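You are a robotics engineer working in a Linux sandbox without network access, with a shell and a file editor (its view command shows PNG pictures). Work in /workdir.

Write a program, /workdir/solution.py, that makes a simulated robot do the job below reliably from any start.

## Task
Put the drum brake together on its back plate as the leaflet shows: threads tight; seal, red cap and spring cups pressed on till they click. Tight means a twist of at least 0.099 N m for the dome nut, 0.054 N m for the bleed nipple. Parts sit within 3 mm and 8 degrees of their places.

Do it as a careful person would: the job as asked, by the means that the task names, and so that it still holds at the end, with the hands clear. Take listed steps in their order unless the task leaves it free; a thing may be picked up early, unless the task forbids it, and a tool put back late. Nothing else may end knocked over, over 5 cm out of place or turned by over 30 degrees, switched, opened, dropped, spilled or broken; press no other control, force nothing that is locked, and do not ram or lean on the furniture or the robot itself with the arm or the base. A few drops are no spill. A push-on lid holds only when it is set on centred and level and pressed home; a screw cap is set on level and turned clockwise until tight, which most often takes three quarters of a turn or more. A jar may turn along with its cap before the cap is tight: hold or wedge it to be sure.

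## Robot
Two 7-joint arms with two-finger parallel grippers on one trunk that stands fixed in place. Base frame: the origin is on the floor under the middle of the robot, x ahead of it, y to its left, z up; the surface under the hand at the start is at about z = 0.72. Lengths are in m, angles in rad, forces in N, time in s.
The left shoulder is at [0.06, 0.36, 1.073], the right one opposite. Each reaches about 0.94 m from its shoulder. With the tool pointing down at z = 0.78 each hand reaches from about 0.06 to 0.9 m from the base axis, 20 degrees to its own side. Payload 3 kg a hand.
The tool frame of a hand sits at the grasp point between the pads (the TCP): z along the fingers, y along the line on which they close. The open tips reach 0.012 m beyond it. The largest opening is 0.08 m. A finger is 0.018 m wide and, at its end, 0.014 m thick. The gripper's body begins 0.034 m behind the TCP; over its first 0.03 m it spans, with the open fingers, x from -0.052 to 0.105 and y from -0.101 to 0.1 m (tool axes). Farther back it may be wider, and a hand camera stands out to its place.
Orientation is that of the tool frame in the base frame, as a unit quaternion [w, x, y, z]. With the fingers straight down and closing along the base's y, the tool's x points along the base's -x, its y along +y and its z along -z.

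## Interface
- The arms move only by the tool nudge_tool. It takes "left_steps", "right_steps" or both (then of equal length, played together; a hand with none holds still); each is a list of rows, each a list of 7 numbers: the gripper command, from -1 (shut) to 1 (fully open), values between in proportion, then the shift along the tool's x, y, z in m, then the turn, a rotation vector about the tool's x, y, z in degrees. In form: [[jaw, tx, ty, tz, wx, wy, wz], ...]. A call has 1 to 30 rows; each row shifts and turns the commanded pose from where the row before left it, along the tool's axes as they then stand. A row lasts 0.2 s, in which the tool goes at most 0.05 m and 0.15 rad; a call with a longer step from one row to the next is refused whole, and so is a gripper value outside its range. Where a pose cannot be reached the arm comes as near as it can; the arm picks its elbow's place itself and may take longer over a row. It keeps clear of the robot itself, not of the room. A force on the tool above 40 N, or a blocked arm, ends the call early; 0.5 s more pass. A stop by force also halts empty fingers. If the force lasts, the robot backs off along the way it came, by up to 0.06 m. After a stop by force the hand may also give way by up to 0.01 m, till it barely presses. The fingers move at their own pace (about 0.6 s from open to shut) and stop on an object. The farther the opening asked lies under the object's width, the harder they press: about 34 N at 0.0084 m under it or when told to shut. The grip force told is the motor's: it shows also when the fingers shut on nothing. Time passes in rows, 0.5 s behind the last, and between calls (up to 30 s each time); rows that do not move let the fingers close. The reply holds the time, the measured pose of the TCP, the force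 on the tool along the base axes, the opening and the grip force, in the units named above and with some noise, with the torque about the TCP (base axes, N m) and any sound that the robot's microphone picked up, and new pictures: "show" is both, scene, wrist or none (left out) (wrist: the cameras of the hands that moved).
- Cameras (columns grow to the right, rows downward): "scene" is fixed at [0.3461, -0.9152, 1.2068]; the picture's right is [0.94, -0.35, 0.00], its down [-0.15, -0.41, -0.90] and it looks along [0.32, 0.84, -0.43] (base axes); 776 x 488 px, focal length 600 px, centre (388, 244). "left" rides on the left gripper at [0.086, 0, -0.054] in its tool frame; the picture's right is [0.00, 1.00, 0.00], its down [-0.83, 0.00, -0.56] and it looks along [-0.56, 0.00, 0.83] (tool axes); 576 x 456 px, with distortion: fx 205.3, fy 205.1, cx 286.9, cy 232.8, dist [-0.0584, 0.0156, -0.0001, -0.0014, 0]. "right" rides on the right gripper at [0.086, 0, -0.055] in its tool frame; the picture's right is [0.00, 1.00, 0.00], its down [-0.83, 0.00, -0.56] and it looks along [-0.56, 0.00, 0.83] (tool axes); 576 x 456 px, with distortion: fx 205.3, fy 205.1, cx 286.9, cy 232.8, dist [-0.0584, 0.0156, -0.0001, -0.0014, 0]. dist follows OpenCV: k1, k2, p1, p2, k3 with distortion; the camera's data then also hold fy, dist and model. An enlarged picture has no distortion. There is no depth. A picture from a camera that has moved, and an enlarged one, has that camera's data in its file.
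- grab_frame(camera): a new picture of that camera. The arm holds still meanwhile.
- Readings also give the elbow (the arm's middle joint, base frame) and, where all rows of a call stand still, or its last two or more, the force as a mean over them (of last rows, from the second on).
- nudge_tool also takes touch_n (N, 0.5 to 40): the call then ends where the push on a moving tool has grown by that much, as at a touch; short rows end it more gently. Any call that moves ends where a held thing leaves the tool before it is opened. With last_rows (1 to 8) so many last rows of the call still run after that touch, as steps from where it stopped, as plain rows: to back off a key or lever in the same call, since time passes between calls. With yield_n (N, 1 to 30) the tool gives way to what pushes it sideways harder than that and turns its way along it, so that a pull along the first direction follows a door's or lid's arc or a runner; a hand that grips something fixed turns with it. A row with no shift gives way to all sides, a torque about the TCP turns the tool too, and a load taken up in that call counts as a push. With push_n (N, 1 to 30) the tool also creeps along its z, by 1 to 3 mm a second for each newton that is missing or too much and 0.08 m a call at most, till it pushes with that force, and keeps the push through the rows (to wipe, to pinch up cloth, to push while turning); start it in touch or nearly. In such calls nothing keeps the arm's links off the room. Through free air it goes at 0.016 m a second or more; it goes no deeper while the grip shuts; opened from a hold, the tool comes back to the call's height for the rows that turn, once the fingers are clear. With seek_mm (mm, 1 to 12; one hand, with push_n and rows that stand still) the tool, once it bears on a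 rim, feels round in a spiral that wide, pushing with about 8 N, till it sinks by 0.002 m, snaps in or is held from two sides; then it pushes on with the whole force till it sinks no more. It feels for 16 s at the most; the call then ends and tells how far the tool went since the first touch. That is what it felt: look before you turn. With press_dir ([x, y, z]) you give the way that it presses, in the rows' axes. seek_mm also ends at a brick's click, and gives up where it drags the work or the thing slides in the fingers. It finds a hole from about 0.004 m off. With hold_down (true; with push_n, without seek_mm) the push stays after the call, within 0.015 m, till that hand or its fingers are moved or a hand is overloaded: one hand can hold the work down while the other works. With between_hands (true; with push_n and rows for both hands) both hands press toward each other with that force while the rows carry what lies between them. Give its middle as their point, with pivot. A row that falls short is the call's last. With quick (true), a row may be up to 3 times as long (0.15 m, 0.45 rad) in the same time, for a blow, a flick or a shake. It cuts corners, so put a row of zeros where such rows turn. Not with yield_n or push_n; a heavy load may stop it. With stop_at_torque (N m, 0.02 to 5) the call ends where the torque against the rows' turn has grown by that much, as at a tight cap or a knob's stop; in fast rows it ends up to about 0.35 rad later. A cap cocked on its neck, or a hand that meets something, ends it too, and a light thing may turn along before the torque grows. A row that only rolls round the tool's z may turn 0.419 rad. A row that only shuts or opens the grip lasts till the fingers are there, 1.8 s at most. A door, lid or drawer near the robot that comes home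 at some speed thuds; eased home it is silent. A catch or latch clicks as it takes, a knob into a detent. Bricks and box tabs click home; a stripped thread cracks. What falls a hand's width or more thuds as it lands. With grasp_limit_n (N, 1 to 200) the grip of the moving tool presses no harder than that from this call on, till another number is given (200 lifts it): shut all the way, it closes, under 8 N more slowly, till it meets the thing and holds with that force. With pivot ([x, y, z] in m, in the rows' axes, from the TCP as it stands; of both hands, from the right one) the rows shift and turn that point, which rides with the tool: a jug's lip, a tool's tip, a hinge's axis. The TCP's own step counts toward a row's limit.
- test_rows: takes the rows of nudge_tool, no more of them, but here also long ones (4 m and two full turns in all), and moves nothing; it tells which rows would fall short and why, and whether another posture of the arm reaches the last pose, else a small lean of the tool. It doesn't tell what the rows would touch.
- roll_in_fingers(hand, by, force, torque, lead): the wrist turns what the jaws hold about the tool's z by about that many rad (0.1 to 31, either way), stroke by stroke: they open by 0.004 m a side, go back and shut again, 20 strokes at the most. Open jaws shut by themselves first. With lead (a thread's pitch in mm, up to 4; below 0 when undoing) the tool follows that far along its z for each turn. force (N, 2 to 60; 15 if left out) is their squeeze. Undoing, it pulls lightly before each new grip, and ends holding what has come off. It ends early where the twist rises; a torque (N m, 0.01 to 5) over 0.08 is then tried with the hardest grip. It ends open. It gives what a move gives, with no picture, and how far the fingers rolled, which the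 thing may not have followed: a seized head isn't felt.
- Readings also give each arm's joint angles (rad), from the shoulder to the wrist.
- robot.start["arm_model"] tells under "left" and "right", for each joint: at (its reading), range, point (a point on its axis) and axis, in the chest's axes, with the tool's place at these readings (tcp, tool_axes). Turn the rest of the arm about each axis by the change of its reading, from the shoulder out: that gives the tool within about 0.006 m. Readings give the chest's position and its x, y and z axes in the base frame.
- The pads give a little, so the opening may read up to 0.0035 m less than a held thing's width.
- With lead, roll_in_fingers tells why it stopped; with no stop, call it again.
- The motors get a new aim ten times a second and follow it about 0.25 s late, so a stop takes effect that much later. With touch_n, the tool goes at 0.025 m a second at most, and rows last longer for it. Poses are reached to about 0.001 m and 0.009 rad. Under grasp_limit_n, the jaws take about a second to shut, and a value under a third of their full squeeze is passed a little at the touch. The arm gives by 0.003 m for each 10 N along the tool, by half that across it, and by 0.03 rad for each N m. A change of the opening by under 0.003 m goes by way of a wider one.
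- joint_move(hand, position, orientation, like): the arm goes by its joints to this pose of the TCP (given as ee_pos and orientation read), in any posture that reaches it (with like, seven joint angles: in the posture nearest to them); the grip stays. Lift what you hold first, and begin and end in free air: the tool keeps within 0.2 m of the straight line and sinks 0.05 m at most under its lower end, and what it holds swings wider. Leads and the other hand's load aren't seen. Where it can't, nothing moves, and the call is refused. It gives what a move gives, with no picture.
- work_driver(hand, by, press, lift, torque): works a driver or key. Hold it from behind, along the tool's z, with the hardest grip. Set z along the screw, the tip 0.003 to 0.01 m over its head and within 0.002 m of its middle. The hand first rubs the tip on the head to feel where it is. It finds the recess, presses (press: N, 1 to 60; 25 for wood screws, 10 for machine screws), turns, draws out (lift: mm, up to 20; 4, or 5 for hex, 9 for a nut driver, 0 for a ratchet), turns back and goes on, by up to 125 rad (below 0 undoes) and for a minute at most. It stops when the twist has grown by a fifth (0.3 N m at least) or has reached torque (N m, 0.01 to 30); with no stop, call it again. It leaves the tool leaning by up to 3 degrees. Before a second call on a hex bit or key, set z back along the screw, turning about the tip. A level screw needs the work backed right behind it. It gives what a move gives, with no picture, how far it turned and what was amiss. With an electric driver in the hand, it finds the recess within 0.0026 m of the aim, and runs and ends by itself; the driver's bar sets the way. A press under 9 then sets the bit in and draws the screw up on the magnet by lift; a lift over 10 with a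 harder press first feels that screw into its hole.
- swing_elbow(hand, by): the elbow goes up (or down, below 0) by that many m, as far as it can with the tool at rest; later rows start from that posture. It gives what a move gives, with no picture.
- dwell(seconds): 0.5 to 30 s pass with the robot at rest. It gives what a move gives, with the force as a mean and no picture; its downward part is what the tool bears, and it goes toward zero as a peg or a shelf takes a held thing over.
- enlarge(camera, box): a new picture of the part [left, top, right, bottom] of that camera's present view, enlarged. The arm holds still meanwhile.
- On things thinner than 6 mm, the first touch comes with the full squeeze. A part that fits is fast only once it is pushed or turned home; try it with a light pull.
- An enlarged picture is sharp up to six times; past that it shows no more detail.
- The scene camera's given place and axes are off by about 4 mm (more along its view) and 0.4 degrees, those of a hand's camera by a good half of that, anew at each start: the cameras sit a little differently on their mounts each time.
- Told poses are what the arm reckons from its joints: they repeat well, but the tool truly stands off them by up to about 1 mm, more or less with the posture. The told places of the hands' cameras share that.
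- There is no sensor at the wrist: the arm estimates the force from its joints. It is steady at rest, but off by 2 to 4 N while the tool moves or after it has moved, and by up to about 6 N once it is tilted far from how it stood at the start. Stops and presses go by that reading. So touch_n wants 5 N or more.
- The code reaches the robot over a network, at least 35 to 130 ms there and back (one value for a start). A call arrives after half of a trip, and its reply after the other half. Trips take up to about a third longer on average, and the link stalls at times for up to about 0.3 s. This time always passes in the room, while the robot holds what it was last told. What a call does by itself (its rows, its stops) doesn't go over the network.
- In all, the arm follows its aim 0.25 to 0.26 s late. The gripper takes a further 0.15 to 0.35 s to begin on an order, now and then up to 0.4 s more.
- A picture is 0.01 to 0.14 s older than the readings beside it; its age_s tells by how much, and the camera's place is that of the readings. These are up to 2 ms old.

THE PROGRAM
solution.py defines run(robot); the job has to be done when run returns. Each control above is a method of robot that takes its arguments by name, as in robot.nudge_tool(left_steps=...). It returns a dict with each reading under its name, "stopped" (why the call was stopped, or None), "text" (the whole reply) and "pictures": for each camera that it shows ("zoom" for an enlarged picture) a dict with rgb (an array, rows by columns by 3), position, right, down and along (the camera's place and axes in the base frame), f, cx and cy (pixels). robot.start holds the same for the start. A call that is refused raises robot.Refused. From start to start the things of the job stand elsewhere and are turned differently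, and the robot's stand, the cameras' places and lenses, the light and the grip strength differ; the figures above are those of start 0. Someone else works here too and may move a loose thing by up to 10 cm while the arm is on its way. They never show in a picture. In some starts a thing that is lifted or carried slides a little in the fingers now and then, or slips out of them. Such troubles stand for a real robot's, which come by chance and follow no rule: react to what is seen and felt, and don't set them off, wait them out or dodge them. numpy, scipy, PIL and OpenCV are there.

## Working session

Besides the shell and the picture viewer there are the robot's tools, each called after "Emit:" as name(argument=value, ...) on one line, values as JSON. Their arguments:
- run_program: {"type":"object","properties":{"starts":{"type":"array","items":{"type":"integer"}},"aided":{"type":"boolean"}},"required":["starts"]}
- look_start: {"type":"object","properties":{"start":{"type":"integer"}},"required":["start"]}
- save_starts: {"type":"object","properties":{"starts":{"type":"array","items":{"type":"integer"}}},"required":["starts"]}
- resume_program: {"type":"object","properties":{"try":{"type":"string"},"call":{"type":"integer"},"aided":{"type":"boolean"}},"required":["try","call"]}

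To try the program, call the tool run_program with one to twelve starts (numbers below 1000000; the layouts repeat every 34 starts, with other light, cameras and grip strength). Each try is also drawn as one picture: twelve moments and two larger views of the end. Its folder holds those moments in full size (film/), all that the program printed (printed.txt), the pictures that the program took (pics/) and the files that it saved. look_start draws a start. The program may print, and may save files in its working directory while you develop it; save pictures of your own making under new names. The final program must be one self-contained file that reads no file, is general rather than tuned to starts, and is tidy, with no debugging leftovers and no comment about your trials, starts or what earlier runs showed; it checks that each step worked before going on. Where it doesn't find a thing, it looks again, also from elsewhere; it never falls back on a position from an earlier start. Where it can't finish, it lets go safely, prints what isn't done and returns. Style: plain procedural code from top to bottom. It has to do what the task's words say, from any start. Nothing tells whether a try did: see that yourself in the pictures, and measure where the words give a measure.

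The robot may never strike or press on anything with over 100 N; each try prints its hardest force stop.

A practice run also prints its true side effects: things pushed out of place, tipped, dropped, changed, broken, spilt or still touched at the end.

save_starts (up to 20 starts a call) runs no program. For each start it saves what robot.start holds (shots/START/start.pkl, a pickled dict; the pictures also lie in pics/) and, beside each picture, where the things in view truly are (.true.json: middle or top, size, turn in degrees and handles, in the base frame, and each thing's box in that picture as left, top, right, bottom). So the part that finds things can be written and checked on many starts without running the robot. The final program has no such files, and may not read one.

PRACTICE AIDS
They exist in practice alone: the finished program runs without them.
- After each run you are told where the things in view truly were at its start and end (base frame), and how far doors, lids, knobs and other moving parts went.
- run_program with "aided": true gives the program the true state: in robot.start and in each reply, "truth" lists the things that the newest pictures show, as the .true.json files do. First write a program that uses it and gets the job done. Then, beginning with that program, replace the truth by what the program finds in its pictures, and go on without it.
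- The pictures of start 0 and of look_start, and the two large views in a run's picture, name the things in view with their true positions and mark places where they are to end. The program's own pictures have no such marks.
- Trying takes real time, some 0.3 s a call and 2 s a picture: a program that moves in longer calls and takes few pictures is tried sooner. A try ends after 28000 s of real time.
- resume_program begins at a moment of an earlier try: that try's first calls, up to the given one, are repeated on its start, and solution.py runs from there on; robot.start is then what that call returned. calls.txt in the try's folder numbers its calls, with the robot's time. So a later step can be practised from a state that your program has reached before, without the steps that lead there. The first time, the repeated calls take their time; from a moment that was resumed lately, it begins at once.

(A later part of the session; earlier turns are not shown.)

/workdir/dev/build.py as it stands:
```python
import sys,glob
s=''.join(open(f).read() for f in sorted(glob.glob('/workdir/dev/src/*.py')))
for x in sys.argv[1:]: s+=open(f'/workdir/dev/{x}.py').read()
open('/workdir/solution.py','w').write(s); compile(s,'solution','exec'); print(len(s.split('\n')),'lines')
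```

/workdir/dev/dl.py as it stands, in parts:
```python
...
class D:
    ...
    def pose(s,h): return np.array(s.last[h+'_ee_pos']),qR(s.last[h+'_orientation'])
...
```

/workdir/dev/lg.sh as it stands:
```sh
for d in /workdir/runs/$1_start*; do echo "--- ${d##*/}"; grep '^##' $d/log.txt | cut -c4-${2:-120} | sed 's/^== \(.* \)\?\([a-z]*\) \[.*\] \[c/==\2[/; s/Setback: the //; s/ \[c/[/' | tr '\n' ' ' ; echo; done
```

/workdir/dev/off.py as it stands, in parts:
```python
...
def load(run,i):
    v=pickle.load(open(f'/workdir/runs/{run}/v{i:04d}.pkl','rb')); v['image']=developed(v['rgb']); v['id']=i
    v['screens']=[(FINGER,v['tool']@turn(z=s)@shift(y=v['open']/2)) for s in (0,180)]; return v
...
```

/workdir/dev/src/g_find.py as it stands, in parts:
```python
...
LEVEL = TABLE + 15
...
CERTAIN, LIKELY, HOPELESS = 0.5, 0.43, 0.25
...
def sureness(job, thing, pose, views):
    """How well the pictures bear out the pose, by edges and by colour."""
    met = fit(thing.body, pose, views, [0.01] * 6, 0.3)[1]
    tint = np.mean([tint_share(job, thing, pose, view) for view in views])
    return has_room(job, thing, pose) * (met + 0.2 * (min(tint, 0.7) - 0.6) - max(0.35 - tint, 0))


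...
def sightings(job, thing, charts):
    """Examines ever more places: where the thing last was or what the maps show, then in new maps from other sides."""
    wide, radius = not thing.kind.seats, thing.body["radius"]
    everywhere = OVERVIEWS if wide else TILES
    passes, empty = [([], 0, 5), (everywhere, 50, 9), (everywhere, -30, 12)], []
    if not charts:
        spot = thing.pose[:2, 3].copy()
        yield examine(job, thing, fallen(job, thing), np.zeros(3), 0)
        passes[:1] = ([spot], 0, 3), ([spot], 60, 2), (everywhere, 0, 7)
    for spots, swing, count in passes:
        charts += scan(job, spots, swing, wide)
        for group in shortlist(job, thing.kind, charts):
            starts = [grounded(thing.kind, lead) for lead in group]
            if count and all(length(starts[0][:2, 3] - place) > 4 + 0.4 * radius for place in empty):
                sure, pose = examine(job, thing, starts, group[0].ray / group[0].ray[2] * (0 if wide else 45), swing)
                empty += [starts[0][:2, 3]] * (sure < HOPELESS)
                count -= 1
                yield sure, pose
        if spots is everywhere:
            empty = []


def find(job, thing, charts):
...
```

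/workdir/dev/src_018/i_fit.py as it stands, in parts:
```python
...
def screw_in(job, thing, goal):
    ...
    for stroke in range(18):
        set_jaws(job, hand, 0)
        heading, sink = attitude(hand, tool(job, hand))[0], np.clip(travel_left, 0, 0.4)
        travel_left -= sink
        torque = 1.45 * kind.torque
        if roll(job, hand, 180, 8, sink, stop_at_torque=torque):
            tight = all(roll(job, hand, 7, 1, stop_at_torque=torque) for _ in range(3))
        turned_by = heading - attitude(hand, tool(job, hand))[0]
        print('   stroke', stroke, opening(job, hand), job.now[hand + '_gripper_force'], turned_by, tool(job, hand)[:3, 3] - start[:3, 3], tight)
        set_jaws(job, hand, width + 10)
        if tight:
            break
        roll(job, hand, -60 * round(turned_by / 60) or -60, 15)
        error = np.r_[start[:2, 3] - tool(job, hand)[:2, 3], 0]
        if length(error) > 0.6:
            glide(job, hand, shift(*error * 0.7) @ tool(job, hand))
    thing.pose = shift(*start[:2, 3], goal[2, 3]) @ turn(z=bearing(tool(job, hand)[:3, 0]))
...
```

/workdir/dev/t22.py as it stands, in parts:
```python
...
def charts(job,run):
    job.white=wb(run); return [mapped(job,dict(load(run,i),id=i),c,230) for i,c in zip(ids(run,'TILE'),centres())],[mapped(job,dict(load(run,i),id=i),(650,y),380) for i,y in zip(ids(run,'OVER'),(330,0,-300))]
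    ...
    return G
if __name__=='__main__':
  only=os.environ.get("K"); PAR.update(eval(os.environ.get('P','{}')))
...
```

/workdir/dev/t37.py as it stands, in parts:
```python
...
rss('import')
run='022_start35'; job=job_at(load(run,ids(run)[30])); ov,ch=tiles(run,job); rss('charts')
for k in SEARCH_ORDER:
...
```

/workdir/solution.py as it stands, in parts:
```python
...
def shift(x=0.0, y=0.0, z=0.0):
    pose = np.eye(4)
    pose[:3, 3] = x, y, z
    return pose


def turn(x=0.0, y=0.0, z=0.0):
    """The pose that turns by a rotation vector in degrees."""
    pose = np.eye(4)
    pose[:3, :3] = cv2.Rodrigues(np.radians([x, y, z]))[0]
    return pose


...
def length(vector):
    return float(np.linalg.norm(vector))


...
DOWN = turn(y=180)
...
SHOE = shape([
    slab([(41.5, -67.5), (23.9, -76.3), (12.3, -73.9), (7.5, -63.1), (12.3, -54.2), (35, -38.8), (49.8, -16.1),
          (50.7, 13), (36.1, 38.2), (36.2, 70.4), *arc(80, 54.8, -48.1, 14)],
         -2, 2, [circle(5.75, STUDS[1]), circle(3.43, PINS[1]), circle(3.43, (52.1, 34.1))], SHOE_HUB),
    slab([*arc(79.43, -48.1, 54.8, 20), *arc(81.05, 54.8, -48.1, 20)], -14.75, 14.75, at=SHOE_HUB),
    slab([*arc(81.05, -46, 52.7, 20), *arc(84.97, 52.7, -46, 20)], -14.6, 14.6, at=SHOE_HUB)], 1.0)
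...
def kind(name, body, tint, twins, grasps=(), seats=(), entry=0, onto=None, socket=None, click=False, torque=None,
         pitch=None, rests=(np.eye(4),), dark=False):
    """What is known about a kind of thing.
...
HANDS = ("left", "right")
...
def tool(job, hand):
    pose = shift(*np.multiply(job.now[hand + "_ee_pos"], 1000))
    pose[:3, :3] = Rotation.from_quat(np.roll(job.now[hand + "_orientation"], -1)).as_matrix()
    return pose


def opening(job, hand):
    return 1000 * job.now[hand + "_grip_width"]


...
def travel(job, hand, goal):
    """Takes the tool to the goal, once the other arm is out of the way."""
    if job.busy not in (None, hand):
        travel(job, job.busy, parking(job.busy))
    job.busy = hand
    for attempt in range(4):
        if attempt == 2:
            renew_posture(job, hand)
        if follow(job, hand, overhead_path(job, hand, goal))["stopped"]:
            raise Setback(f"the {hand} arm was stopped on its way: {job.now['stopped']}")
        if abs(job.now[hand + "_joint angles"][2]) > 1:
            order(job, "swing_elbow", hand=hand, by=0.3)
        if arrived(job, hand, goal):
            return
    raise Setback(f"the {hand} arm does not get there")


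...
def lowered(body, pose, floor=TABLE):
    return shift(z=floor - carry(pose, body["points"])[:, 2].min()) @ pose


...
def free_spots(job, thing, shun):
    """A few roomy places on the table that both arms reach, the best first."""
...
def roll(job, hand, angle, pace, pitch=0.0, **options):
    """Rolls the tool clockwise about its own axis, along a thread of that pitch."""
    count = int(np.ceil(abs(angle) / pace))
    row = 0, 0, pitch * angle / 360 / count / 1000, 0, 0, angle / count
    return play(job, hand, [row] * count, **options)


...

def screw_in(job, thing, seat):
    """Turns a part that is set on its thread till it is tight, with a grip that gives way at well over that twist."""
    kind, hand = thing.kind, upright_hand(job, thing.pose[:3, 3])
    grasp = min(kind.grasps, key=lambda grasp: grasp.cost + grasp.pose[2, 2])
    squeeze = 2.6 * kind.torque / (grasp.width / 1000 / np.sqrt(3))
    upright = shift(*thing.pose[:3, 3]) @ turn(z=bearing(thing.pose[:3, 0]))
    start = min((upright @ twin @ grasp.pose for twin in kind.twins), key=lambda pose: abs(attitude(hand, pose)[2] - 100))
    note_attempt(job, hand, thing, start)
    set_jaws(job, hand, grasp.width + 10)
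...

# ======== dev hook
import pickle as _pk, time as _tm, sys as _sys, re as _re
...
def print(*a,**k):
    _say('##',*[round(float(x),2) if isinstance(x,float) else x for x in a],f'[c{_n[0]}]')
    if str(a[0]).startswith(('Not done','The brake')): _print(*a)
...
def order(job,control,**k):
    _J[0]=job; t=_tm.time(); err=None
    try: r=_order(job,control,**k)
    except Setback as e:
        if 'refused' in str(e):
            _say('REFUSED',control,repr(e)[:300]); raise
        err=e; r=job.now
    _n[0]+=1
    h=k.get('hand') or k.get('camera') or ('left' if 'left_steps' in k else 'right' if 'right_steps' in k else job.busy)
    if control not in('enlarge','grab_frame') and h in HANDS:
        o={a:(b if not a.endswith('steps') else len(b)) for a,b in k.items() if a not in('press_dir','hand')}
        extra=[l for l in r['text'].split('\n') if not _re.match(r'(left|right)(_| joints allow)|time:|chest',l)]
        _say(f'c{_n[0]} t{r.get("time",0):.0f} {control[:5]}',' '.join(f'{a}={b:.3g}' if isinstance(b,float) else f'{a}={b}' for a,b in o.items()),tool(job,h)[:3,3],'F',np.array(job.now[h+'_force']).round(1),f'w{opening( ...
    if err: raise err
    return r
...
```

```bash
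cd /workdir/dev; python3 - <<'E'
def sub(f,a,b,n=1):
    p='/workdir/dev/'+f; s=open(p).read(); assert s.count(a)>=1,(f,a); assert n==0 or s.count(a)==n,(f,a,s.count(a)); open(p,'w').write(s.replace(a,b))
sub('src/g_find.py','''                empty += [starts[0][:2, 3]] * (sure < HOPELESS)
                count -= 1
                yield sure, pose
''','''                yield sure, pose
                count -= 1
                if sure < HOPELESS:
                    empty.append(starts[0][:2, 3])
''')
E
cat > dry.py <<'E'
"""dry run of /workdir/solution.py with a kinematic stub and stubbed vision: catches python errors only"""
import sys,os,pickle,numpy as np,shutil,time
start=sys.argv[1]; SRC=sys.argv[2] if len(sys.argv)>2 else '022_start35'
d=f'/tmp/dry_start{start}'; shutil.rmtree(d,ignore_errors=True); os.makedirs(d); os.chdir(d)
src=open('/workdir/solution.py').read(); k=src.find('# ======== dev hook'); k=len(src) if k<0 else k
G={'__name__':'sol'}; exec(compile(src[:k],'solution.py','exec'),G); globals().update({a:b for a,b in G.items() if a[:2]!='__'})
import glob
st=pickle.load(open(sorted(glob.glob(f'/workdir/runs/{SRC}/st*.pkl'))[2],'rb'))
V=pickle.load(open(sorted(glob.glob(f'/workdir/runs/{SRC}/v*.pkl'))[10],'rb'))
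rng=np.random.default_rng(int(start))
def frames():
    f=sys._getframe()
    while f: yield f; f=f.f_back
class Robot:
    class Refused(Exception): pass
    def __init__(s):
        s.P=dict(left=shift(657,16,1057)@DOWN,right=shift(403,-353,1072)@DOWN); s.w=dict(left=80,right=80); s.obj=dict(left=0,right=0); s.t=0; s.turned=0
        s.start=s.reply(); s.start['pictures']={h:dict(rgb=np.zeros((456,576,3),np.uint8),f=205,cx=288,cy=230) for h in HANDS}
    def reply(s,text='',stopped=None):
        s.t+=1; r=dict(text=text,stopped=stopped,time=s.t)
        for h in HANDS:
            r.update({h+'_ee_pos':s.P[h][:3,3]/1000,h+'_orientation':np.roll(Rotation.from_matrix(s.P[h][:3,:3]).as_quat(),1),h+'_grip_width':s.w[h]/1000,h+'_force':[0,0,0],h+'_moment':[0,0,0],h+'_joint angles':[0]*7,h+'_gripper_force':0})
        return r
    def nudge_tool(s,**k):
        h='left' if 'left_steps' in k else 'right'; rows=k[h+'_steps']; assert 1<=len(rows)<=30; text=''
        F={f.f_code.co_name:f for f in frames()}
        for r in rows:
            assert all(type(x) in(float,int) for x in r),r
            assert length(r[1:4])<=0.0501 and length(r[4:])<=(8.59 if r[4] or r[5] else 24),r
            s.P[h]=s.P[h]@shift(*np.multiply(r[1:4],1000))@turn(*r[4:]); ask=(r[0]+1)*40
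            if ask<s.w[h]-1 and not s.obj[h]:
                for f in frames():
                    L=f.f_locals
                    if f.f_code.co_name=='grip' and 'goal' in L: s.obj[h]=L['hold'].width-.5
                    if f.f_code.co_name=='screw_in' and 'sunk' in L: s.obj[h]=L['grasp'].width-.5
            if ask>s.obj[h]+1: s.obj[h]=0
            s.w[h]=max(ask,s.obj[h])
        if 'touch_n' in k and 'set_on' in F: s.P[h]=shift(z=3)@s.P[h]
        if 'push_n' in k: text='heard: snap'
        if 'stroke' in F:
            s.turned+=1
            if s.turned%5==0: s.w[h]+=1
        return s.reply(text)
    def swing_elbow(s,**k): return s.reply()
    def joint_move(s,**k): return s.reply()
    def enlarge(s,**k): return dict(s.reply(),pictures=dict(zoom=dict(rgb=V['rgb'],f=V['f'],cx=288,cy=228)))
used=set()
def best_fit(job,thing,starts,rise,views):
    if rng.random()<(.15 if thing.pose is None else .7): return np.float64(0.1),starts[0]
    if thing.pose is None:
        i=next(i for i,t in enumerate(st['things']) if t[0]==thing.kind.name and i not in used); used.add(i); return np.float64(.7),st['things'][i][1]
    if thing is job.plate: return np.float64(.7),thing.pose
    if thing.body is SHOE: return np.float64(.7),lowered(thing.body,shift(*free_spots(job,thing,np.empty((0,2)))[0])@turn(x=180*(thing.pose[2,2]<0)))
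    return np.float64(.7),lowered(thing.body,shift(*free_spots(job,thing,np.empty((0,2)))[0])@turn(z=rng.random()*360)@thing.kind.rests[rng.integers(len(thing.kind.rests))])
def shortlist(job,kind,charts):
    return [[SimpleNamespace(pose=shift(500+30*i,rng.normal()*100,LEVEL),ray=np.array([0,0,-1.]),view=charts[0].view)] for i in range(8)]
def refit(job,thing,views,give,families,*a,**k):
    if rng.random()<.01: return thing.pose,np.float64(.1)
    return thing.pose,np.float64(.7)
G.update(best_fit=best_fit,shortlist=shortlist,refit=refit,calibrate=lambda job,hand:True,mapped=lambda job,view,middle,reach:SimpleNamespace(view=view))
exec(compile(src[k:],'hook','exec'),G)
t=time.time(); G['run'](Robot()); print(f'{time.time()-t:.0f}s')
if os.path.exists('log.txt'): os.system("grep '^##' log.txt | cut -c4-70 | tr '\\n' ' ' | cut -c1-1500; rm v*.pkl")
E
python3 build.py hook; python3 dry.py 35 & python3 dry.py 102; wait
```

```text
1901 lines
== hub seal [ 826. -261.  726.] [c144] == wheel cylinder [700. -56. 742.] [c168] == bleed nipple [ 508. -116.  732.] [c189] == dust cap [ 708. -363.  727.] [c242] == brake shoe [609. 373. 744.] [c267] == brake shoe [608. 497. 744.] [c289] == anchor link [ 655. -283.  740.] [c310] == dome nut [486.  57. 729.] [c332] Setback: the dome nut is not where it should be. [c335] == dome nut [435.  90. 727.] [c360] restand? dome nut [c360] restood True 3s [c379] == dome nut [ 672. -149.  738.] [c435] == adjuster strut [689. 212. 733.] [c488] == steady spring [ 628. -144.  736.] [c510] == steady spring [ 488. -204.  727.] [c532] == spring cup [ 595. -231.  739.] [c554] == spring cup [ 595. -293.  739.] [c578] The brake is put together. [c602] end cpu 9s sim 603s 
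The brake is put together.
9s
== hub seal [ 826. -261.  726.] [c152] CHAOS drop hub seal [ 9.  6. 91.] [c164] Setback: the hub seal was dropped. [c164] == hub seal [435. -30. 726.] [c171] == wheel cylinder [700. -56. 742.] [c195] == bleed nipple [ 508. -116.  732.] [c217] CHAOS drop bleed nipple [ 9. 55. 97.] [c229] Setback: the bleed nipple was dropped. [c229] == bleed nipple [480. -75. 726.] [c265] restand? bleed nipple [c265] restood False 12s [c265] == dust cap [ 708. -363.  727.] [c318] == brake shoe [609. 373. 744.] [c343] CHAOS drop brake shoe [-19.  -3. 122.] [c355] Setback: the brake shoe was dropped. [c355] == brake shoe [405. 195. 735.] [c362] == brake shoe [608. 497. 744.] [c384] CHAOS drop brake shoe [-46.  -3. 122.] [c396] Setback: the brake shoe was dropped. [c396] == brake shoe [405. 195. 735.] [c415] == anchor link [ 655. -283.  740.] [c436] == dome nut [486.  57. 729.] [c458] CHAOS drop dome nut [  -7. -124.  116.] [c468] Setback: the dome nut was dropped. [c468] == dome nut [435.  90. 728.] [c483] == dome nut [ 672. -149.  738.] [c538] CHAOS drop dome nut [ 88. -16. 116.] [c549] Setback: the dome nut was dropped. [c549] == dome nut [480. -75. 728.] [c556] == adjuster strut [689. 212. 733.] [c609] Setback: the adjuster strut is not on its seat. [c631] == adjuster strut [420. 180. 730.] [c645] == steady spring [ 628. -144.  736.] [c667] CHAOS drop steady spring [  1.   5. 114.] [c680] Setback: the steady spring was dropped. [c680] == steady spring [450. -30. 727.] [c719] == steady spring 
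The brake is put together.
21s
```

Emit:
run_program(starts=[37,40,45,46,52,53,102,106,110], aided=true)

```text
start 37: the program ran to its end; ended at 1812 s after 892 calls; force stops 0; side effects: none; picture: runs/024_start37/film.png
truly, at the start (base frame, m): brake back plate middle [0.808, -0.043, 0.75], turned 179.0 degrees; brake shoe middle [0.655, 0.368, 0.744], turned 90.0 degrees; steady spring middle [0.715, -0.325, 0.736], turned 12.0 degrees; brake shoe middle [0.568, 0.25, 0.738], turned -80.0 degrees; steady spring middle [0.614, -0.072, 0.727], turned -43.0 degrees; adjuster strut middle [0.648, 0.457, 0.731], turned -169.0 degrees; anchor link middle [0.638, -0.378, 0.741], turned -91.0 degrees; wheel cylinder middle [0.807, -0.408, 0.742], turned -164.0 degrees; dome nut middle [0.609, 0.062, 0.728], turned -153.0 degrees; spring cup middle [0.579, -0.325, 0.739], turned -91.0 degrees; dome nut middle [0.403, -0.344, 0.728], turned -81.0 degrees; spring cup middle [0.578, -0.387, 0.739], turned -91.0 degrees; bleed nipple middle [0.576, -0.138, 0.731], turned -32.0 degrees; dust cap middle [0.669, -0.121, 0.727], turned 53.0 degrees; hub seal middle [0.722, -0.198, 0.735], turned -50.0 degrees; shoe board middle [0.655, 0.28, 0.731], turned -90.0 degrees
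truly, at the end (base frame, m): brake back plate middle [0.641, 0.017, 0.75], turned 172.0 degrees; brake shoe middle [0.655, 0.368, 0.744], turned 90.0 degrees; steady spring middle [0.715, -0.324, 0.736], turned 12.0 degrees; brake shoe middle [0.568, 0.25, 0.738], turned -80.0 degrees; steady spring middle [0.48, -0.122, 0.727], turned -37.0 degrees; adjuster strut middle [0.648, 0.457, 0.731], turned -169.0 degrees; anchor link middle [0.638, -0.378, 0.741], turned -91.0 degrees; wheel cylinder middle [0.632, -0.047, 0.756], turned 170.0 degrees; dome nut middle [0.465, 0.134, 0.728], turned -150.0 degrees; spring cup middle [0.579, -0.325, 0.739], turned -91.0 degrees; dome nut middle [0.403, -0.344, 0.728], turned -81.0 degrees; spring cup middle [0.578, -0.387, 0.739], turned -91.0 degrees; bleed nipple middle [0.632, -0.047, 0.785], turned 134.0 degrees; dust cap middle [0.632, -0.047, 0.794], turned 57.0 degrees; hub seal middle [0.641, 0.017, 0.753], turned -29.0 degrees; spring board middle [0.64, -0.295, 0.729], turned -91.0 degrees
Not done: brake shoe, brake shoe, anchor link, dome nut, dome nut, adjuster strut, steady spring, steady spring, spring cup, spring cup.

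start 40: the program ran to its end; ended at 1453 s after 694 calls; force stops 0; side effects: none; picture: runs/024_start40/film.png
truly, at the start (base frame, m): brake back plate middle [0.773, -0.04, 0.75], turned 91.0 degrees; brake shoe middle [0.592, 0.407, 0.744], turned 106.0 degrees; steady spring middle [0.744, -0.334, 0.736], turned 179.0 degrees; brake shoe middle [0.617, 0.319, 0.744], turned -74.0 degrees; steady spring middle [0.411, -0.44, 0.727], turned -38.0 degrees; adjuster strut middle [0.563, 0.209, 0.74], turned -118.0 degrees; anchor link middle [0.655, -0.383, 0.741], turned -90.0 degrees; wheel cylinder middle [0.696, -0.255, 0.751], turned 78.0 degrees; dome nut middle [0.595, -0.055, 0.728], turned -15.0 degrees; spring cup middle [0.595, -0.331, 0.739], turned -90.0 degrees; dome nut middle [0.658, -0.501, 0.728], turned -97.0 degrees; spring cup middle [0.595, -0.393, 0.739], turned -90.0 degrees; bleed nipple middle [0.543, -0.189, 0.731], turned -146.0 degrees; dust cap middle [0.526, -0.269, 0.727], turned 142.0 degrees; hub seal middle [0.495, -0.381, 0.726], turned -69.0 degrees; shoe board middle [0.616, 0.323, 0.731], turned -74.0 degrees
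truly, at the end (base frame, m): brake back plate middle [0.645, 0.057, 0.75], turned 91.0 degrees; brake shoe middle [0.648, 0.011, 0.757], turned -90.0 degrees; steady spring middle [0.647, -0.009, 0.766], turned -130.0 degrees; brake shoe middle [0.648, 0.103, 0.757], turned 91.0 degrees; steady spring middle [0.645, 0.123, 0.766], turned 32.0 degrees; adjuster strut middle [0.611, 0.057, 0.763], turned -90.0 degrees; anchor link middle [0.709, 0.058, 0.761], turned 91.0 degrees; wheel cylinder middle [0.581, 0.056, 0.756], turned 89.0 degrees; dome nut middle [0.709, 0.037, 0.771], turned -130.0 degrees; spring cup middle [0.647, -0.009, 0.777], turned -63.0 degrees; dome nut middle [0.708, 0.079, 0.771], turned 109.0 degrees; spring cup middle [0.644, 0.123, 0.777], turned -47.0 degrees; bleed nipple middle [0.581, 0.056, 0.785], turned -67.0 degrees; dust cap middle [0.581, 0.056, 0.794], turned 165.0 degrees; hub seal middle [0.645, 0.057, 0.753], turned -33.0 degrees; shoe board middle [0.616, 0.323, 0.731], turned -74.0 degrees
The brake is put together.

start 45: the program ran to its end; ended at 2175 s after 974 calls; force stops 0; side effects: none; picture: runs/024_start45/film.png
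truly, at the start (base frame, m): brake back plate middle [0.595, -0.037, 0.75], turned 76.0 degrees; brake shoe middle [0.667, 0.336, 0.744], turned 84.0 degrees; steady spring middle [0.797, 0.076, 0.727], turned 81.0 degrees; brake shoe middle [0.657, 0.245, 0.744], turned -96.0 degrees; steady spring middle [0.888, -0.141, 0.727], turned 147.0 degrees; adjuster strut middle [0.617, 0.14, 0.738], turned -149.0 degrees; anchor link middle [0.705, -0.383, 0.741], turned -90.0 degrees; wheel cylinder middle [0.746, -0.255, 0.751], turned -173.0 degrees; dome nut middle [0.578, -0.257, 0.728], turned 157.0 degrees; spring cup middle [0.645, -0.331, 0.739], turned -90.0 degrees; dome nut middle [0.742, -0.422, 0.737], turned 7.0 degrees; spring cup middle [0.645, -0.393, 0.739], turned -90.0 degrees; bleed nipple middle [0.761, -0.121, 0.731], turned -178.0 degrees; dust cap middle [0.925, -0.347, 0.727], turned -145.0 degrees; hub seal middle [0.777, -0.027, 0.726], turned 86.0 degrees; shoe board middle [0.657, 0.249, 0.731], turned -96.0 degrees
truly, at the end (base frame, m): brake back plate middle [0.595, -0.037, 0.75], turned 76.0 degrees; brake shoe middle [0.587, -0.081, 0.757], turned -105.0 degrees; steady spring middle [0.58, -0.101, 0.766], turned 13.0 degrees; brake shoe middle [0.61, 0.008, 0.757], turned 75.0 degrees; steady spring middle [0.611, 0.027, 0.766], turned -141.0 degrees; adjuster strut middle [0.563, -0.028, 0.763], turned 76.0 degrees; anchor link middle [0.657, -0.052, 0.761], turned 76.0 degrees; wheel cylinder middle [0.533, -0.021, 0.756], turned -106.0 degrees; dome nut middle [0.651, -0.072, 0.771], turned 30.0 degrees; spring cup middle [0.579, -0.101, 0.777], turned -104.0 degrees; dome nut middle [0.661, -0.032, 0.771], turned -91.0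 degrees; spring cup middle [0.611, 0.027, 0.777], turned -80.0 degrees; bleed nipple middle [0.533, -0.021, 0.785], turned -22.0 degrees; dust cap middle [0.533, -0.021, 0.794], turned -71.0 degrees; hub seal middle [0.595, -0.037, 0.753], turned 88.0 degrees
The brake is put together.

start 46: the program ran to its end; ended at 1330 s after 594 calls; force stops 0; side effects: none; picture: runs/024_start46/film.png
truly, at the start (base frame, m): brake back plate middle [0.696, 0.011, 0.75], turned 89.0 degrees; brake shoe middle [0.614, 0.372, 0.744], turned 93.0 degrees; steady spring middle [0.537, -0.041, 0.727], turned 93.0 degrees; brake shoe middle [0.607, 0.265, 0.744], turned -74.0 degrees; steady spring middle [0.56, 0.043, 0.727], turned 134.0 degrees; adjuster strut middle [0.625, 0.176, 0.746], turned 3.0 degrees; anchor link middle [0.632, -0.383, 0.741], turned -91.0 degrees; wheel cylinder middle [0.631, -0.274, 0.751], turned 91.0 degrees; dome nut middle [0.67, -0.249, 0.737], turned -171.0 degrees; spring cup middle [0.573, -0.33, 0.739], turned -91.0 degrees; dome nut middle [0.628, -0.216, 0.737], turned -110.0 degrees; spring cup middle [0.571, -0.392, 0.739], turned -91.0 degrees; bleed nipple middle [0.657, -0.147, 0.731], turned 133.0 degrees; dust cap middle [0.567, -0.122, 0.727], turned 110.0 degrees; hub seal middle [0.869, -0.114, 0.726], turned 23.0 degrees; spring board middle [0.633, -0.3, 0.729], turned -91.0 degrees
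truly, at the end (base frame, m): brake back plate middle [0.649, 0.012, 0.75], turned 89.0 degrees; brake shoe middle [0.614, 0.372, 0.744], turned 93.0 degrees; steady spring middle [0.537, -0.041, 0.727], turned 93.0 degrees; brake shoe middle [0.607, 0.265, 0.744], turned -74.0 degrees; steady spring middle [0.45, 0.075, 0.727], turned 151.0 degrees; adjuster strut middle [0.625, 0.176, 0.746], turned 3.0 degrees; anchor link middle [0.632, -0.383, 0.741], turned -91.0 degrees; wheel cylinder middle [0.631, -0.274, 0.751], turned 91.0 degrees; dome nut middle [0.67, -0.249, 0.737], turned -171.0 degrees; spring cup middle [0.573, -0.33, 0.739], turned -91.0 degrees; dome nut middle [0.628, -0.216, 0.737], turned -110.0 degrees; spring cup middle [0.571, -0.392, 0.739], turned -91.0 degrees; bleed nipple middle [0.657, -0.147, 0.731], turned 133.0 degrees; dust cap middle [0.567, -0.122, 0.727], turned 110.0 degrees; hub seal middle [0.917, -0.093, 0.726], turned 33.0 degrees; spring board middle [0.633, -0.3, 0.729], turned -91.0 degrees
Not done: hub seal, wheel cylinder, bleed nipple, dust cap, brake shoe, brake shoe, anchor link, dome nut, dome nut, adjuster strut, steady spring, steady spring, spring cup, spring cup.

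start 52: the program ran to its end; ended at 668 s after 272 calls; force stops 0; side effects: none; picture: runs/024_start52/film.png
truly, at the start (base frame, m): brake back plate middle [0.545, 0.033, 0.75], turned 24.0 degrees; brake shoe middle [0.655, 0.418, 0.744], turned 90.0 degrees; steady spring middle [0.555, -0.123, 0.726], turned 89.0 degrees; brake shoe middle [0.655, 0.272, 0.745], turned -141.0 degrees; steady spring middle [0.834, 0.042, 0.727], turned 84.0 degrees; adjuster strut middle [0.755, 0.106, 0.731], turned 163.0 degrees; anchor link middle [0.655, -0.333, 0.741], turned -90.0 degrees; wheel cylinder middle [0.517, -0.316, 0.742], turned 52.0 degrees; dome nut middle [0.616, -0.112, 0.727], turned 161.0 degrees; spring cup middle [0.595, -0.281, 0.739], turned -90.0 degrees; dome nut middle [0.795, -0.226, 0.728], turned 100.0 degrees; spring cup middle [0.595, -0.343, 0.739], turned -90.0 degrees; bleed nipple middle [0.621, -0.174, 0.74], turned 97.0 degrees; dust cap middle [0.747, 0.002, 0.727], turned -118.0 degrees; hub seal middle [0.715, -0.249, 0.735], turned 170.0 degrees; spring board middle [0.655, -0.25, 0.729], turned -90.0 degrees
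truly, at the end (base frame, m): brake back plate middle [0.545, 0.033, 0.75], turned 24.0 degrees; brake shoe middle [0.655, 0.418, 0.744], turned 90.0 degrees; steady spring middle [0.555, -0.123, 0.726], turned 89.0 degrees; brake shoe middle [0.655, 0.272, 0.745], turned -141.0 degrees; steady spring middle [0.834, 0.042, 0.727], turned 84.0 degrees; adjuster strut middle [0.755, 0.106, 0.731], turned 163.0 degrees; anchor link middle [0.655, -0.334, 0.741], turned -90.0 degrees; wheel cylinder middle [0.517, -0.316, 0.742], turned 52.0 degrees; dome nut middle [0.616, -0.112, 0.727], turned 161.0 degrees; spring cup middle [0.595, -0.281, 0.739], turned -90.0 degrees; dome nut middle [0.795, -0.226, 0.728], turned 100.0 degrees; spring cup middle [0.595, -0.343, 0.739], turned -90.0 degrees; bleed nipple middle [0.621, -0.174, 0.74], turned 97.0 degrees; dust cap middle [0.747, 0.002, 0.727], turned -118.0 degrees; hub seal middle [0.715, -0.248, 0.735], turned 175.0 degrees; shoe board middle [0.655, 0.33, 0.731], turned -90.0 degrees
Not done: hub seal, wheel cylinder, bleed nipple, dust cap, brake shoe, brake shoe, anchor link, dome nut, dome nut, adjuster strut, steady spring, steady spring, spring cup, spring cup.

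start 53: the program ran to its end; ended at 1431 s after 766 calls; force stops 0; side effects: none; picture: runs/024_start53/film.png
truly, at the start (base frame, m): brake back plate middle [0.68, 0.081, 0.75], turned 83.0 degrees; brake shoe middle [0.605, 0.468, 0.744], turned 90.0 degrees; steady spring middle [0.698, 0.214, 0.727], turned -9.0 degrees; brake shoe middle [0.574, 0.265, 0.745], turned 94.0 degrees; steady spring middle [0.584, -0.105, 0.736], turned 159.0 degrees; adjuster strut middle [0.451, 0.406, 0.729], turned -108.0 degrees; anchor link middle [0.605, -0.283, 0.741], turned -90.0 degrees; wheel cylinder middle [0.497, -0.024, 0.742], turned 37.0 degrees; dome nut middle [0.657, -0.138, 0.737], turned -164.0 degrees; spring cup middle [0.545, -0.231, 0.739], turned -90.0 degrees; dome nut middle [0.522, -0.144, 0.737], turned 77.0 degrees; spring cup middle [0.545, -0.293, 0.739], turned -90.0 degrees; bleed nipple middle [0.669, -0.237, 0.74], turned 170.0 degrees; dust cap middle [0.837, -0.01, 0.727], turned 117.0 degrees; hub seal middle [0.42, -0.214, 0.726], turned 59.0 degrees; shoe board middle [0.605, 0.38, 0.731], turned -90.0 degrees
truly, at the end (base frame, m): brake back plate middle [0.632, 0.044, 0.75], turned 85.0 degrees; brake shoe middle [0.631, -0.002, 0.757], turned -94.0 degrees; steady spring middle [0.638, 0.109, 0.766], turned -40.0 degrees; brake shoe middle [0.639, 0.09, 0.757], turned 85.0 degrees; steady spring middle [0.626, -0.023, 0.766], turned 119.0 degrees; adjuster strut middle [0.598, 0.047, 0.763], turned -95.0 degrees; anchor link middle [0.695, 0.039, 0.761], turned 85.0 degrees; wheel cylinder middle [0.568, 0.049, 0.756], turned 84.0 degrees; dome nut middle [0.693, 0.018, 0.771], turned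 38.0 degrees; spring cup middle [0.626, -0.022, 0.777], turned -86.0 degrees; dome nut middle [0.697, 0.059, 0.771], turned -85.0 degrees; spring cup middle [0.638, 0.11, 0.777], turned -66.0 degrees; bleed nipple middle [0.568, 0.049, 0.785], turned -73.0 degrees; dust cap middle [0.568, 0.049, 0.794], turned 161.0 degrees; hub seal middle [0.632, 0.044, 0.753], turned 81.0 degrees; shoe board middle [0.605, 0.38, 0.731], turned -90.0 degrees
The brake is put together.

start 102: the program ran to its end; ended at 1833 s after 858 calls; force stops 0; side effects: none; picture: runs/024_start102/film.png
truly, at the start (base frame, m): brake back plate middle [0.681, -0.092, 0.75], turned 95.0 degrees; brake shoe middle [0.576, 0.311, 0.744], turned 84.0 degrees; steady spring middle [0.655, -0.332, 0.736], turned -26.0 degrees; brake shoe middle [0.566, 0.219, 0.744], turned -96.0 degrees; steady spring middle [0.483, -0.062, 0.727], turned -6.0 degrees; adjuster strut middle [0.531, 0.04, 0.729], turned 19.0 degrees; anchor link middle [0.594, -0.449, 0.741], turned -92.0 degrees; wheel cylinder middle [0.467, -0.205, 0.742], turned -165.0 degrees; dome nut middle [0.483, -0.148, 0.728], turned 121.0 degrees; spring cup middle [0.536, -0.395, 0.739], turned -92.0 degrees; dome nut middle [0.645, -0.263, 0.737], turned 8.0 degrees; spring cup middle [0.534, -0.457, 0.739], turned -92.0 degrees; bleed nipple middle [0.448, -0.385, 0.731], turned -38.0 degrees; dust cap middle [0.809, -0.448, 0.727], turned -2.0 degrees; hub seal middle [0.444, -0.011, 0.726], turned 166.0 degrees; spring board middle [0.597, -0.366, 0.729], turned -92.0 degrees
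truly, at the end (base frame, m): brake back plate middle [0.613, -0.063, 0.75], turned 93.0 degrees; brake shoe middle [0.628, -0.113, 0.784], turned 119.0 degrees; steady spring middle [0.655, -0.332, 0.736], turned -26.0 degrees; brake shoe middle [0.614, -0.016, 0.757], turned 92.0 degrees; steady spring middle [0.483, -0.062, 0.727], turned -6.0 degrees; adjuster strut middle [0.531, 0.041, 0.729], turned 17.0 degrees; anchor link middle [0.594, -0.449, 0.741], turned -92.0 degrees; wheel cylinder middle [0.549, -0.066, 0.756], turned -89.0 degrees; dome nut middle [0.483, -0.148, 0.728], turned 121.0 degrees; spring cup middle [0.536, -0.395, 0.739], turned -92.0 degrees; dome nut middle [0.645, -0.263, 0.737], turned 8.0 degrees; spring cup middle [0.534, -0.457, 0.739], turned -92.0 degrees; bleed nipple middle [0.549, -0.066, 0.785], turned -5.0 degrees; dust cap middle [0.549, -0.066, 0.794], turned 52.0 degrees; hub seal middle [0.575, 0.594, 0.726], turned 174.0 degrees; thick short bolt middle [0.802, 0.369, 0.731], turned 67.0 degrees

    if not _persist2(job,guarded,5):
           ~~~~~~~~~^^^^^^^^^^^^^^^
  File "solution.py", line 1827, in persist
    return _persist(job,step,tries)
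  File "solution.py", line 1749, in persist
    recover(job)
    ~~~~~~~^^^^^
  File "solution.py", line 1738, in recover
    find(job, thing, [])
    ~~~~^^^^^^^^^^^^^^^^
  File "solution.py", line 1886, in find
    if not charts or _n[0]>200: job.things.remove(thing); job.gone=True
                                ~~~~~~~~~~~~~~~~~^^^^^^^
ValueError: The truth value of an array with more than one element is ambiguous. Use a.any() or a.all()

start 106: the program ran to its end; ended at 1727 s after 792 calls; force stops 1, the hardest at 40 N; side effects: none; picture: runs/024_start106/film.png
truly, at the start (base frame, m): brake back plate middle [0.499, -0.062, 0.75], turned -174.0 degrees; brake shoe middle [0.597, 0.296, 0.744], turned 85.0 degrees; steady spring middle [0.517, -0.252, 0.736], turned -53.0 degrees; brake shoe middle [0.59, 0.205, 0.744], turned -95.0 degrees; steady spring middle [0.682, -0.072, 0.727], turned 41.0 degrees; adjuster strut middle [0.579, 0.428, 0.731], turned 132.0 degrees; anchor link middle [0.605, -0.433, 0.741], turned -90.0 degrees; wheel cylinder middle [0.458, -0.363, 0.742], turned -57.0 degrees; dome nut middle [0.791, -0.44, 0.728], turned 91.0 degrees; spring cup middle [0.545, -0.381, 0.739], turned -90.0 degrees; dome nut middle [0.628, -0.269, 0.737], turned -27.0 degrees; spring cup middle [0.545, -0.443, 0.739], turned -90.0 degrees; bleed nipple middle [0.575, -0.333, 0.74], turned 83.0 degrees; dust cap middle [0.634, -0.149, 0.727], turned 105.0 degrees; hub seal middle [0.368, -0.36, 0.726], turned 25.0 degrees; shoe board middle [0.59, 0.209, 0.731], turned -95.0 degrees
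truly, at the end (base frame, m): brake back plate middle [0.499, -0.062, 0.75], turned -174.0 degrees; brake shoe middle [0.599, 0.044, 0.762], turned 79.0 degrees; steady spring middle [0.517, -0.252, 0.736], turned -53.0 degrees; brake shoe middle [0.453, -0.064, 0.757], turned -174.0 degrees; steady spring middle [0.682, -0.072, 0.727], turned 41.0 degrees; adjuster strut middle [0.579, 0.428, 0.731], turned 132.0 degrees; anchor link middle [0.605, -0.433, 0.741], turned -90.0 degrees; wheel cylinder middle [0.273, -0.352, 0.733], turned 48.0 degrees; dome nut middle [0.791, -0.44, 0.728], turned 91.0 degrees; spring cup middle [0.545, -0.381, 0.739], turned -90.0 degrees; dome nut middle [0.628, -0.269, 0.737], turned -26.0 degrees; spring cup middle [0.545, -0.443, 0.739], turned -90.0 degrees; bleed nipple middle [0.515, -0.166, 0.726], turned 17.0 degrees; dust cap middle [0.505, -0.124, 0.749], turned 104.0 degrees; hub seal middle [0.499, -0.062, 0.753], turned 62.0 degrees; shoe board middle [0.59, 0.209, 0.731], turned -95.0 degrees

    if not _persist2(job,guarded,5):
           ~~~~~~~~~^^^^^^^^^^^^^^^
  File "solution.py", line 1827, in persist
    return _persist(job,step,tries)
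  File "solution.py", line 1749, in persist
    recover(job)
    ~~~~~~~^^^^^
  File "solution.py", line 1738, in recover
    find(job, thing, [])
    ~~~~^^^^^^^^^^^^^^^^
  File "solution.py", line 1886, in find
    if not charts or _n[0]>200: job.things.remove(thing); job.gone=True
                                ~~~~~~~~~~~~~~~~~^^^^^^^
ValueError: The truth value of an array with more than one element is ambiguous. Use a.any() or a.all()

start 110: the program ran to its end; ended at 2550 s after 1284 calls; force stops 0; side effects: none; picture: runs/024_start110/film.png
truly, at the start (base frame, m): brake back plate middle [0.702, 0.111, 0.75], turned 178.0 degrees; brake shoe middle [0.558, 0.474, 0.744], turned 93.0 degrees; steady spring middle [0.852, -0.188, 0.727], turned -9.0 degrees; brake shoe middle [0.563, 0.382, 0.744], turned -87.0 degrees; steady spring middle [0.84, -0.222, 0.727], turned 4.0 degrees; adjuster strut middle [0.589, 0.251, 0.74], turned -180.0 degrees; anchor link middle [0.605, -0.283, 0.741], turned -90.0 degrees; wheel cylinder middle [0.478, -0.248, 0.742], turned -166.0 degrees; dome nut middle [0.572, -0.083, 0.737], turned -166.0 degrees; spring cup middle [0.545, -0.231, 0.739], turned -90.0 degrees; dome nut middle [0.65, -0.177, 0.737], turned -161.0 degrees; spring cup middle [0.545, -0.293, 0.739], turned -90.0 degrees; bleed nipple middle [0.727, -0.342, 0.731], turned 158.0 degrees; dust cap middle [0.487, -0.093, 0.727], turned 9.0 degrees; hub seal middle [0.542, 0.023, 0.726], turned -171.0 degrees; shoe board middle [0.562, 0.386, 0.731], turned -87.0 degrees
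truly, at the end (base frame, m): brake back plate middle [0.618, 0.043, 0.75], turned -180.0 degrees; brake shoe middle [0.664, 0.047, 0.757], turned 1.0 degrees; steady spring middle [0.852, -0.188, 0.727], turned -9.0 degrees; brake shoe middle [0.573, 0.045, 0.757], turned -179.0 degrees; steady spring middle [0.84, -0.222, 0.727], turned 4.0 degrees; adjuster strut middle [0.589, 0.251, 0.74], turned -180.0 degrees; anchor link middle [0.613, 0.058, 0.761], turned -169.0 degrees; wheel cylinder middle [0.619, -0.021, 0.756], turned -178.0 degrees; dome nut middle [0.639, 0.107, 0.771], turned 97.0 degrees; spring cup middle [0.545, -0.231, 0.739], turned -90.0 degrees; dome nut middle [0.604, 0.055, 0.772], turned 134.0 degrees; spring cup middle [0.545, -0.293, 0.739], turned -90.0 degrees; bleed nipple middle [0.619, -0.021, 0.785], turned -154.0 degrees; dust cap middle [0.619, -0.021, 0.794], turned -58.0 degrees; hub seal middle [0.618, 0.043, 0.753], turned -173.0 degrees; spring board middle [0.605, -0.2, 0.729], turned -90.0 degrees

    if not _persist2(job,guarded,5):
           ~~~~~~~~~^^^^^^^^^^^^^^^
  File "solution.py", line 1827, in persist
    return _persist(job,step,tries)
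  File "solution.py", line 1749, in persist
    recover(job)
    ~~~~~~~^^^^^
  File "solution.py", line 1738, in recover
    find(job, thing, [])
    ~~~~^^^^^^^^^^^^^^^^
  File "solution.py", line 1886, in find
    if not charts or _n[0]>200: job.things.remove(thing); job.gone=True
                                ~~~~~~~~~~~~~~~~~^^^^^^^
ValueError: The truth value of an array with more than one element is ambiguous. Use a.any() or a.all()
```

```bash
cd /workdir/dev; sh lg.sh 024 | cut -c1-1900 | fold -w 240
```

```text
--- 024_start102
==seal[147] hub seal is not where it should be.[150] ==seal[164] CHAOS drop hub seal [ 8. 12. 90.][175] hub seal was dropped.[175] ==seal[189] restand? hub seal[189] hub seal is not where it should be.[208] ==seal[224] restand? hub seal[224
] hub seal is not where it should be.[250] hub seal is nowhere to be seen.[388] GAVE UP hub seal[388] ==cylinder[390] ==nipple[413] CHAOS drop bleed nipple [-10.  69.  95.][426] bleed nipple was dropped.[426] ==nipple[445] restand? bleed ni
pple[445] restood False 4s[445] draw_out bleed nipple[445] restand? bleed nipple[461] restood False 3s[461] draw_out bleed nipple[461] restand? bleed nipple[477] restood True 9s[496] restand? bleed nipple[496] restood False 16s[496] ==cap[6
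22] ==shoe[648] CHAOS drop brake shoe [100. -13. 122.][660] brake shoe was dropped.[660] ==shoe[678] ==shoe[699] CHAOS drop brake shoe [-26.   5. 121.][711] brake shoe was dropped.[711] CRASH Traceback (most recent call last): end cpu 412s 
sim 1833s 
--- 024_start106
==seal[141] ==cylinder[162] CHAOS drop wheel cylinder [ 18. 125. 105.][174] wheel cylinder was dropped.[174] wheel cylinder is nowhere to be seen.[282] ==nipple[284] CHAOS drop bleed nipple [-3. 78. 95.][296] bleed nipple was dropped.[296] 
==nipple[310] restand? bleed nipple[310] bleed nipple is not where it should be.[314] ==nipple[331] restand? bleed nipple[331] bleed nipple cannot be taken hold of.[336] ==nipple[385] restand? bleed nipple[385] bleed nipple cannot be taken 
hold of.[391] ==nipple[410] restand? bleed nipple[410] bleed nipple cannot be taken hold of.[415] GAVE UP bleed nipple[415] ==cap[417] dust cap is not on its seat.[449] ==cap[456] dust cap is not on its seat.[485] ==cap[492] dust cap is not
 on its seat.[519] ==cap[526] dust cap is not on its seat.[557] ==cap[566] dust cap is not on its seat.[595] GAVE UP dust cap[595] ==shoe[597] CHAOS drop brake shoe [-14. -88.  99.][608] brake shoe was dropped.[608] ==shoe[623] ==shoe[644] 
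CHAOS drop brake shoe [-51. -29.  98.][656] brake shoe was dropped.[656] CRASH Traceback (most recent call last): end cpu 418s sim 1726s 
--- 024_start110
restand? hub seal[156] restood True 1s[181] ==seal[193] ==cylinder[233] CHAOS drop wheel cylinder [  6.  74. 108.][247] wheel cylinder was dropped.[247] ==cylinder[266] ==nipple[293] CHAOS drop bleed nipple [-0. 64. 96.][306] bleed nipple w
as dropped.[306] ==nipple[325] restand? bleed nipple[325] bleed nipple cannot be set down as it is held.[335] ==nipple[361] restand? bleed nipple[361] restood True 9s[381] restand? bleed nipple[381] restood False 21s[381] ==cap[498] CHAOS d
rop dust cap [ 39.  85. 108.][512] dust cap was dropped.[512] ==cap[531] dust cap does not go in.[560] ==cap[574] dust cap does not go in.[619] ==cap[638] dust cap does not go in.[664] ==cap[683] restand? dust cap[683] restood True 13s[704]
 restand? dust cap[704] restood True 8s[725] ==shoe[753] CHAOS drop brake shoe [ 46.  -9. 120.][765] brake shoe was dropped.[765] ==shoe[798] restand? brake shoe[798] restood False 1s[798] draw_out brake shoe[798] ==shoe[839] ==link[862] CH
AOS drop anchor link [ -0. -64. 110.][875] anchor link was dropped.[875] anchor link is nowhere to be seen.[1012] ==nut[1014] CHAOS drop dome nut [ 28.  70. 113.][1025] dome nut was dropped.[1025] ==nut[1043] ==nut[1124] CHAOS drop dome nut
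 [ 20. -62. 113.][1138] dome nut was dropped.[1138] CRASH Traceback (most recent call last): end cpu 450s sim 2550s 
--- 024_start37
restand? steady spring[137] restood True 1s[155] restand? dome nut[155] restood True 2s[172] ==seal[184] ==cylinder[205] ==nipple[228] ==cap[360] ==shoe[385] restand? brake shoe[385] restood False 1s[385] draw_out brake shoe[385] restand? b
rake shoe[402] restood False 1s[402] draw_out brake shoe[402] restand? brake shoe[418] restood False 1s[418] draw_out brake shoe[418] restand? brake shoe[434] restood False 1s[434] draw_out brake shoe[434] brake shoe cannot be taken hold of
.[450] ==shoe[459] restand? brake shoe[459] restood False 1s[459] draw_out brake shoe[459] restand? brake shoe[475] restood False 1s[475] draw_out brake shoe[475] restand? brake shoe[492] restood False 1s[492] draw_out brake shoe[492] resta
nd? brake shoe[508] restood False 1s[508] draw_out brake shoe[508] brake shoe cannot be taken hold of.[524] ==shoe[533] restand? brake shoe[533] restood False 1s[533] draw_out brake shoe[533] restand? brake shoe[549] restood False 1s[549] d
raw_out brake shoe[549] restand? brake shoe[565] restood False 1s[565] draw_out brake shoe[565] restand? brake shoe[581] restood False 1s[581] draw_out brake shoe[581] brake shoe cannot be taken hold of.[597] ==shoe[606] restand? brake shoe
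[606] restood False 1s[606] draw_out brake shoe[606] restand? brake shoe[622] restood False 1s[622] draw_out brake shoe[622] restand? brake shoe[638] restood False 1s[638] draw_out brake shoe[638] restand? brake shoe[654] restood False 1s[6
54] draw_out brake shoe[654] brake shoe cannot be taken hold of.[670] ==shoe[679] restand? brake shoe[679] restood False 1s[679] draw_out brake shoe[679] restand? brake shoe[695] restood False 1s[695] draw_out brake shoe[695] restand? brake
 shoe[712] restood False 1s[712] draw_out brake shoe[712] restand? brake shoe[728] restood False 1s[728] draw_out brake shoe[728] brake shoe cannot be taken hold of.[744] ==shoe[753] restand? brake shoe[753] restood Fals
--- 024_start40
==seal[148] ==cylinder[169] ==nipple[191] ==cap[273] ==shoe[297] ==shoe[323] ==link[355] ==nut[380] dome nut is not where it should be.[390] ==nut[397] ==nut[473] ==strut[552] restand? adjuster strut[552] restood True 1s[571] ==spring[597] 
==spring[620] ==cup[644] ==cup[668] The brake is put together.[694] end cpu 242s sim 1453s 
--- 024_start45
==seal[422] ==cylinder[445] ==nipple[468] ==cap[551] ==shoe[577] ==shoe[604] ==link[628] ==nut[659] ==nut[741] ==strut[821] ==spring[846] ==spring[869] restand? steady spring[869] restood True 8s[888] ==cup[919] ==cup[944] The brake is put 
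together.[974] end cpu 579s sim 2175s 
--- 024_start46
restand? steady spring[271] restood True 1s[291] ==seal[302] restand? hub seal[302] hub seal is not where it should be.[323] ==seal[423] restand? hub seal[423] hub seal is not where it should be.[443] ==seal[543] restand? hub seal[543] hub 
seal is not where it should be.[547] ==seal[566] restand? hub seal[566] restood False 0s[566] draw_out hub seal[566] hub seal cannot be got at.[566] ==seal[575] restand? hub seal[575] restood False 0s[575] draw_out hub seal[575] hub seal ca
nnot be got at.[575] ==seal[584] restand? hub seal[584] restood False 0s[584] draw_out hub seal[584] hub seal cannot be got at.[584] ==seal[593] restand? hub seal[593] restood False 0s[593] draw_out hub seal[593] hub seal cannot be got at.[
593] Not done: hub seal, wheel cylinder, bleed nipple, dust cap, brake shoe, brake shoe, anchor link, dome nut, dome nut,  end cpu 367s sim 1330s 
--- 024_start52
==seal[153] restand? hub seal[153] hub seal has slipped out.[162] ==seal[171] restand? hub seal[171] hub seal has slipped out.[180] ==seal[189] restand? hub seal[189] hub seal has slipped out.[198] ==seal[207] restand? hub seal[207] hub sea
l has slipped out.[216] ==seal[225] restand? hub seal[225] hub seal has slipped out.[234] ==seal[243] restand? hub seal[243] hub seal has slipped out.[252] ==seal[261] restand? hub seal[261] hub seal has slipped out.[271] Not done: hub seal
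, wheel cylinder, bleed nipple, dust cap, brake shoe, brake shoe, anchor link, dome nut, dome nut,  end cpu 237s sim 668s 
--- 024_start53
==seal[152] ==cylinder[173] ==nipple[196] ==cap[337] ==shoe[360] ==shoe[384] ==link[405] ==nut[431] ==nut[528] ==strut[650] ==spring[674] ==spring[696] ==cup[718] ==cup[742] The brake is put together.[766] end cpu 244s sim 1431s 
```

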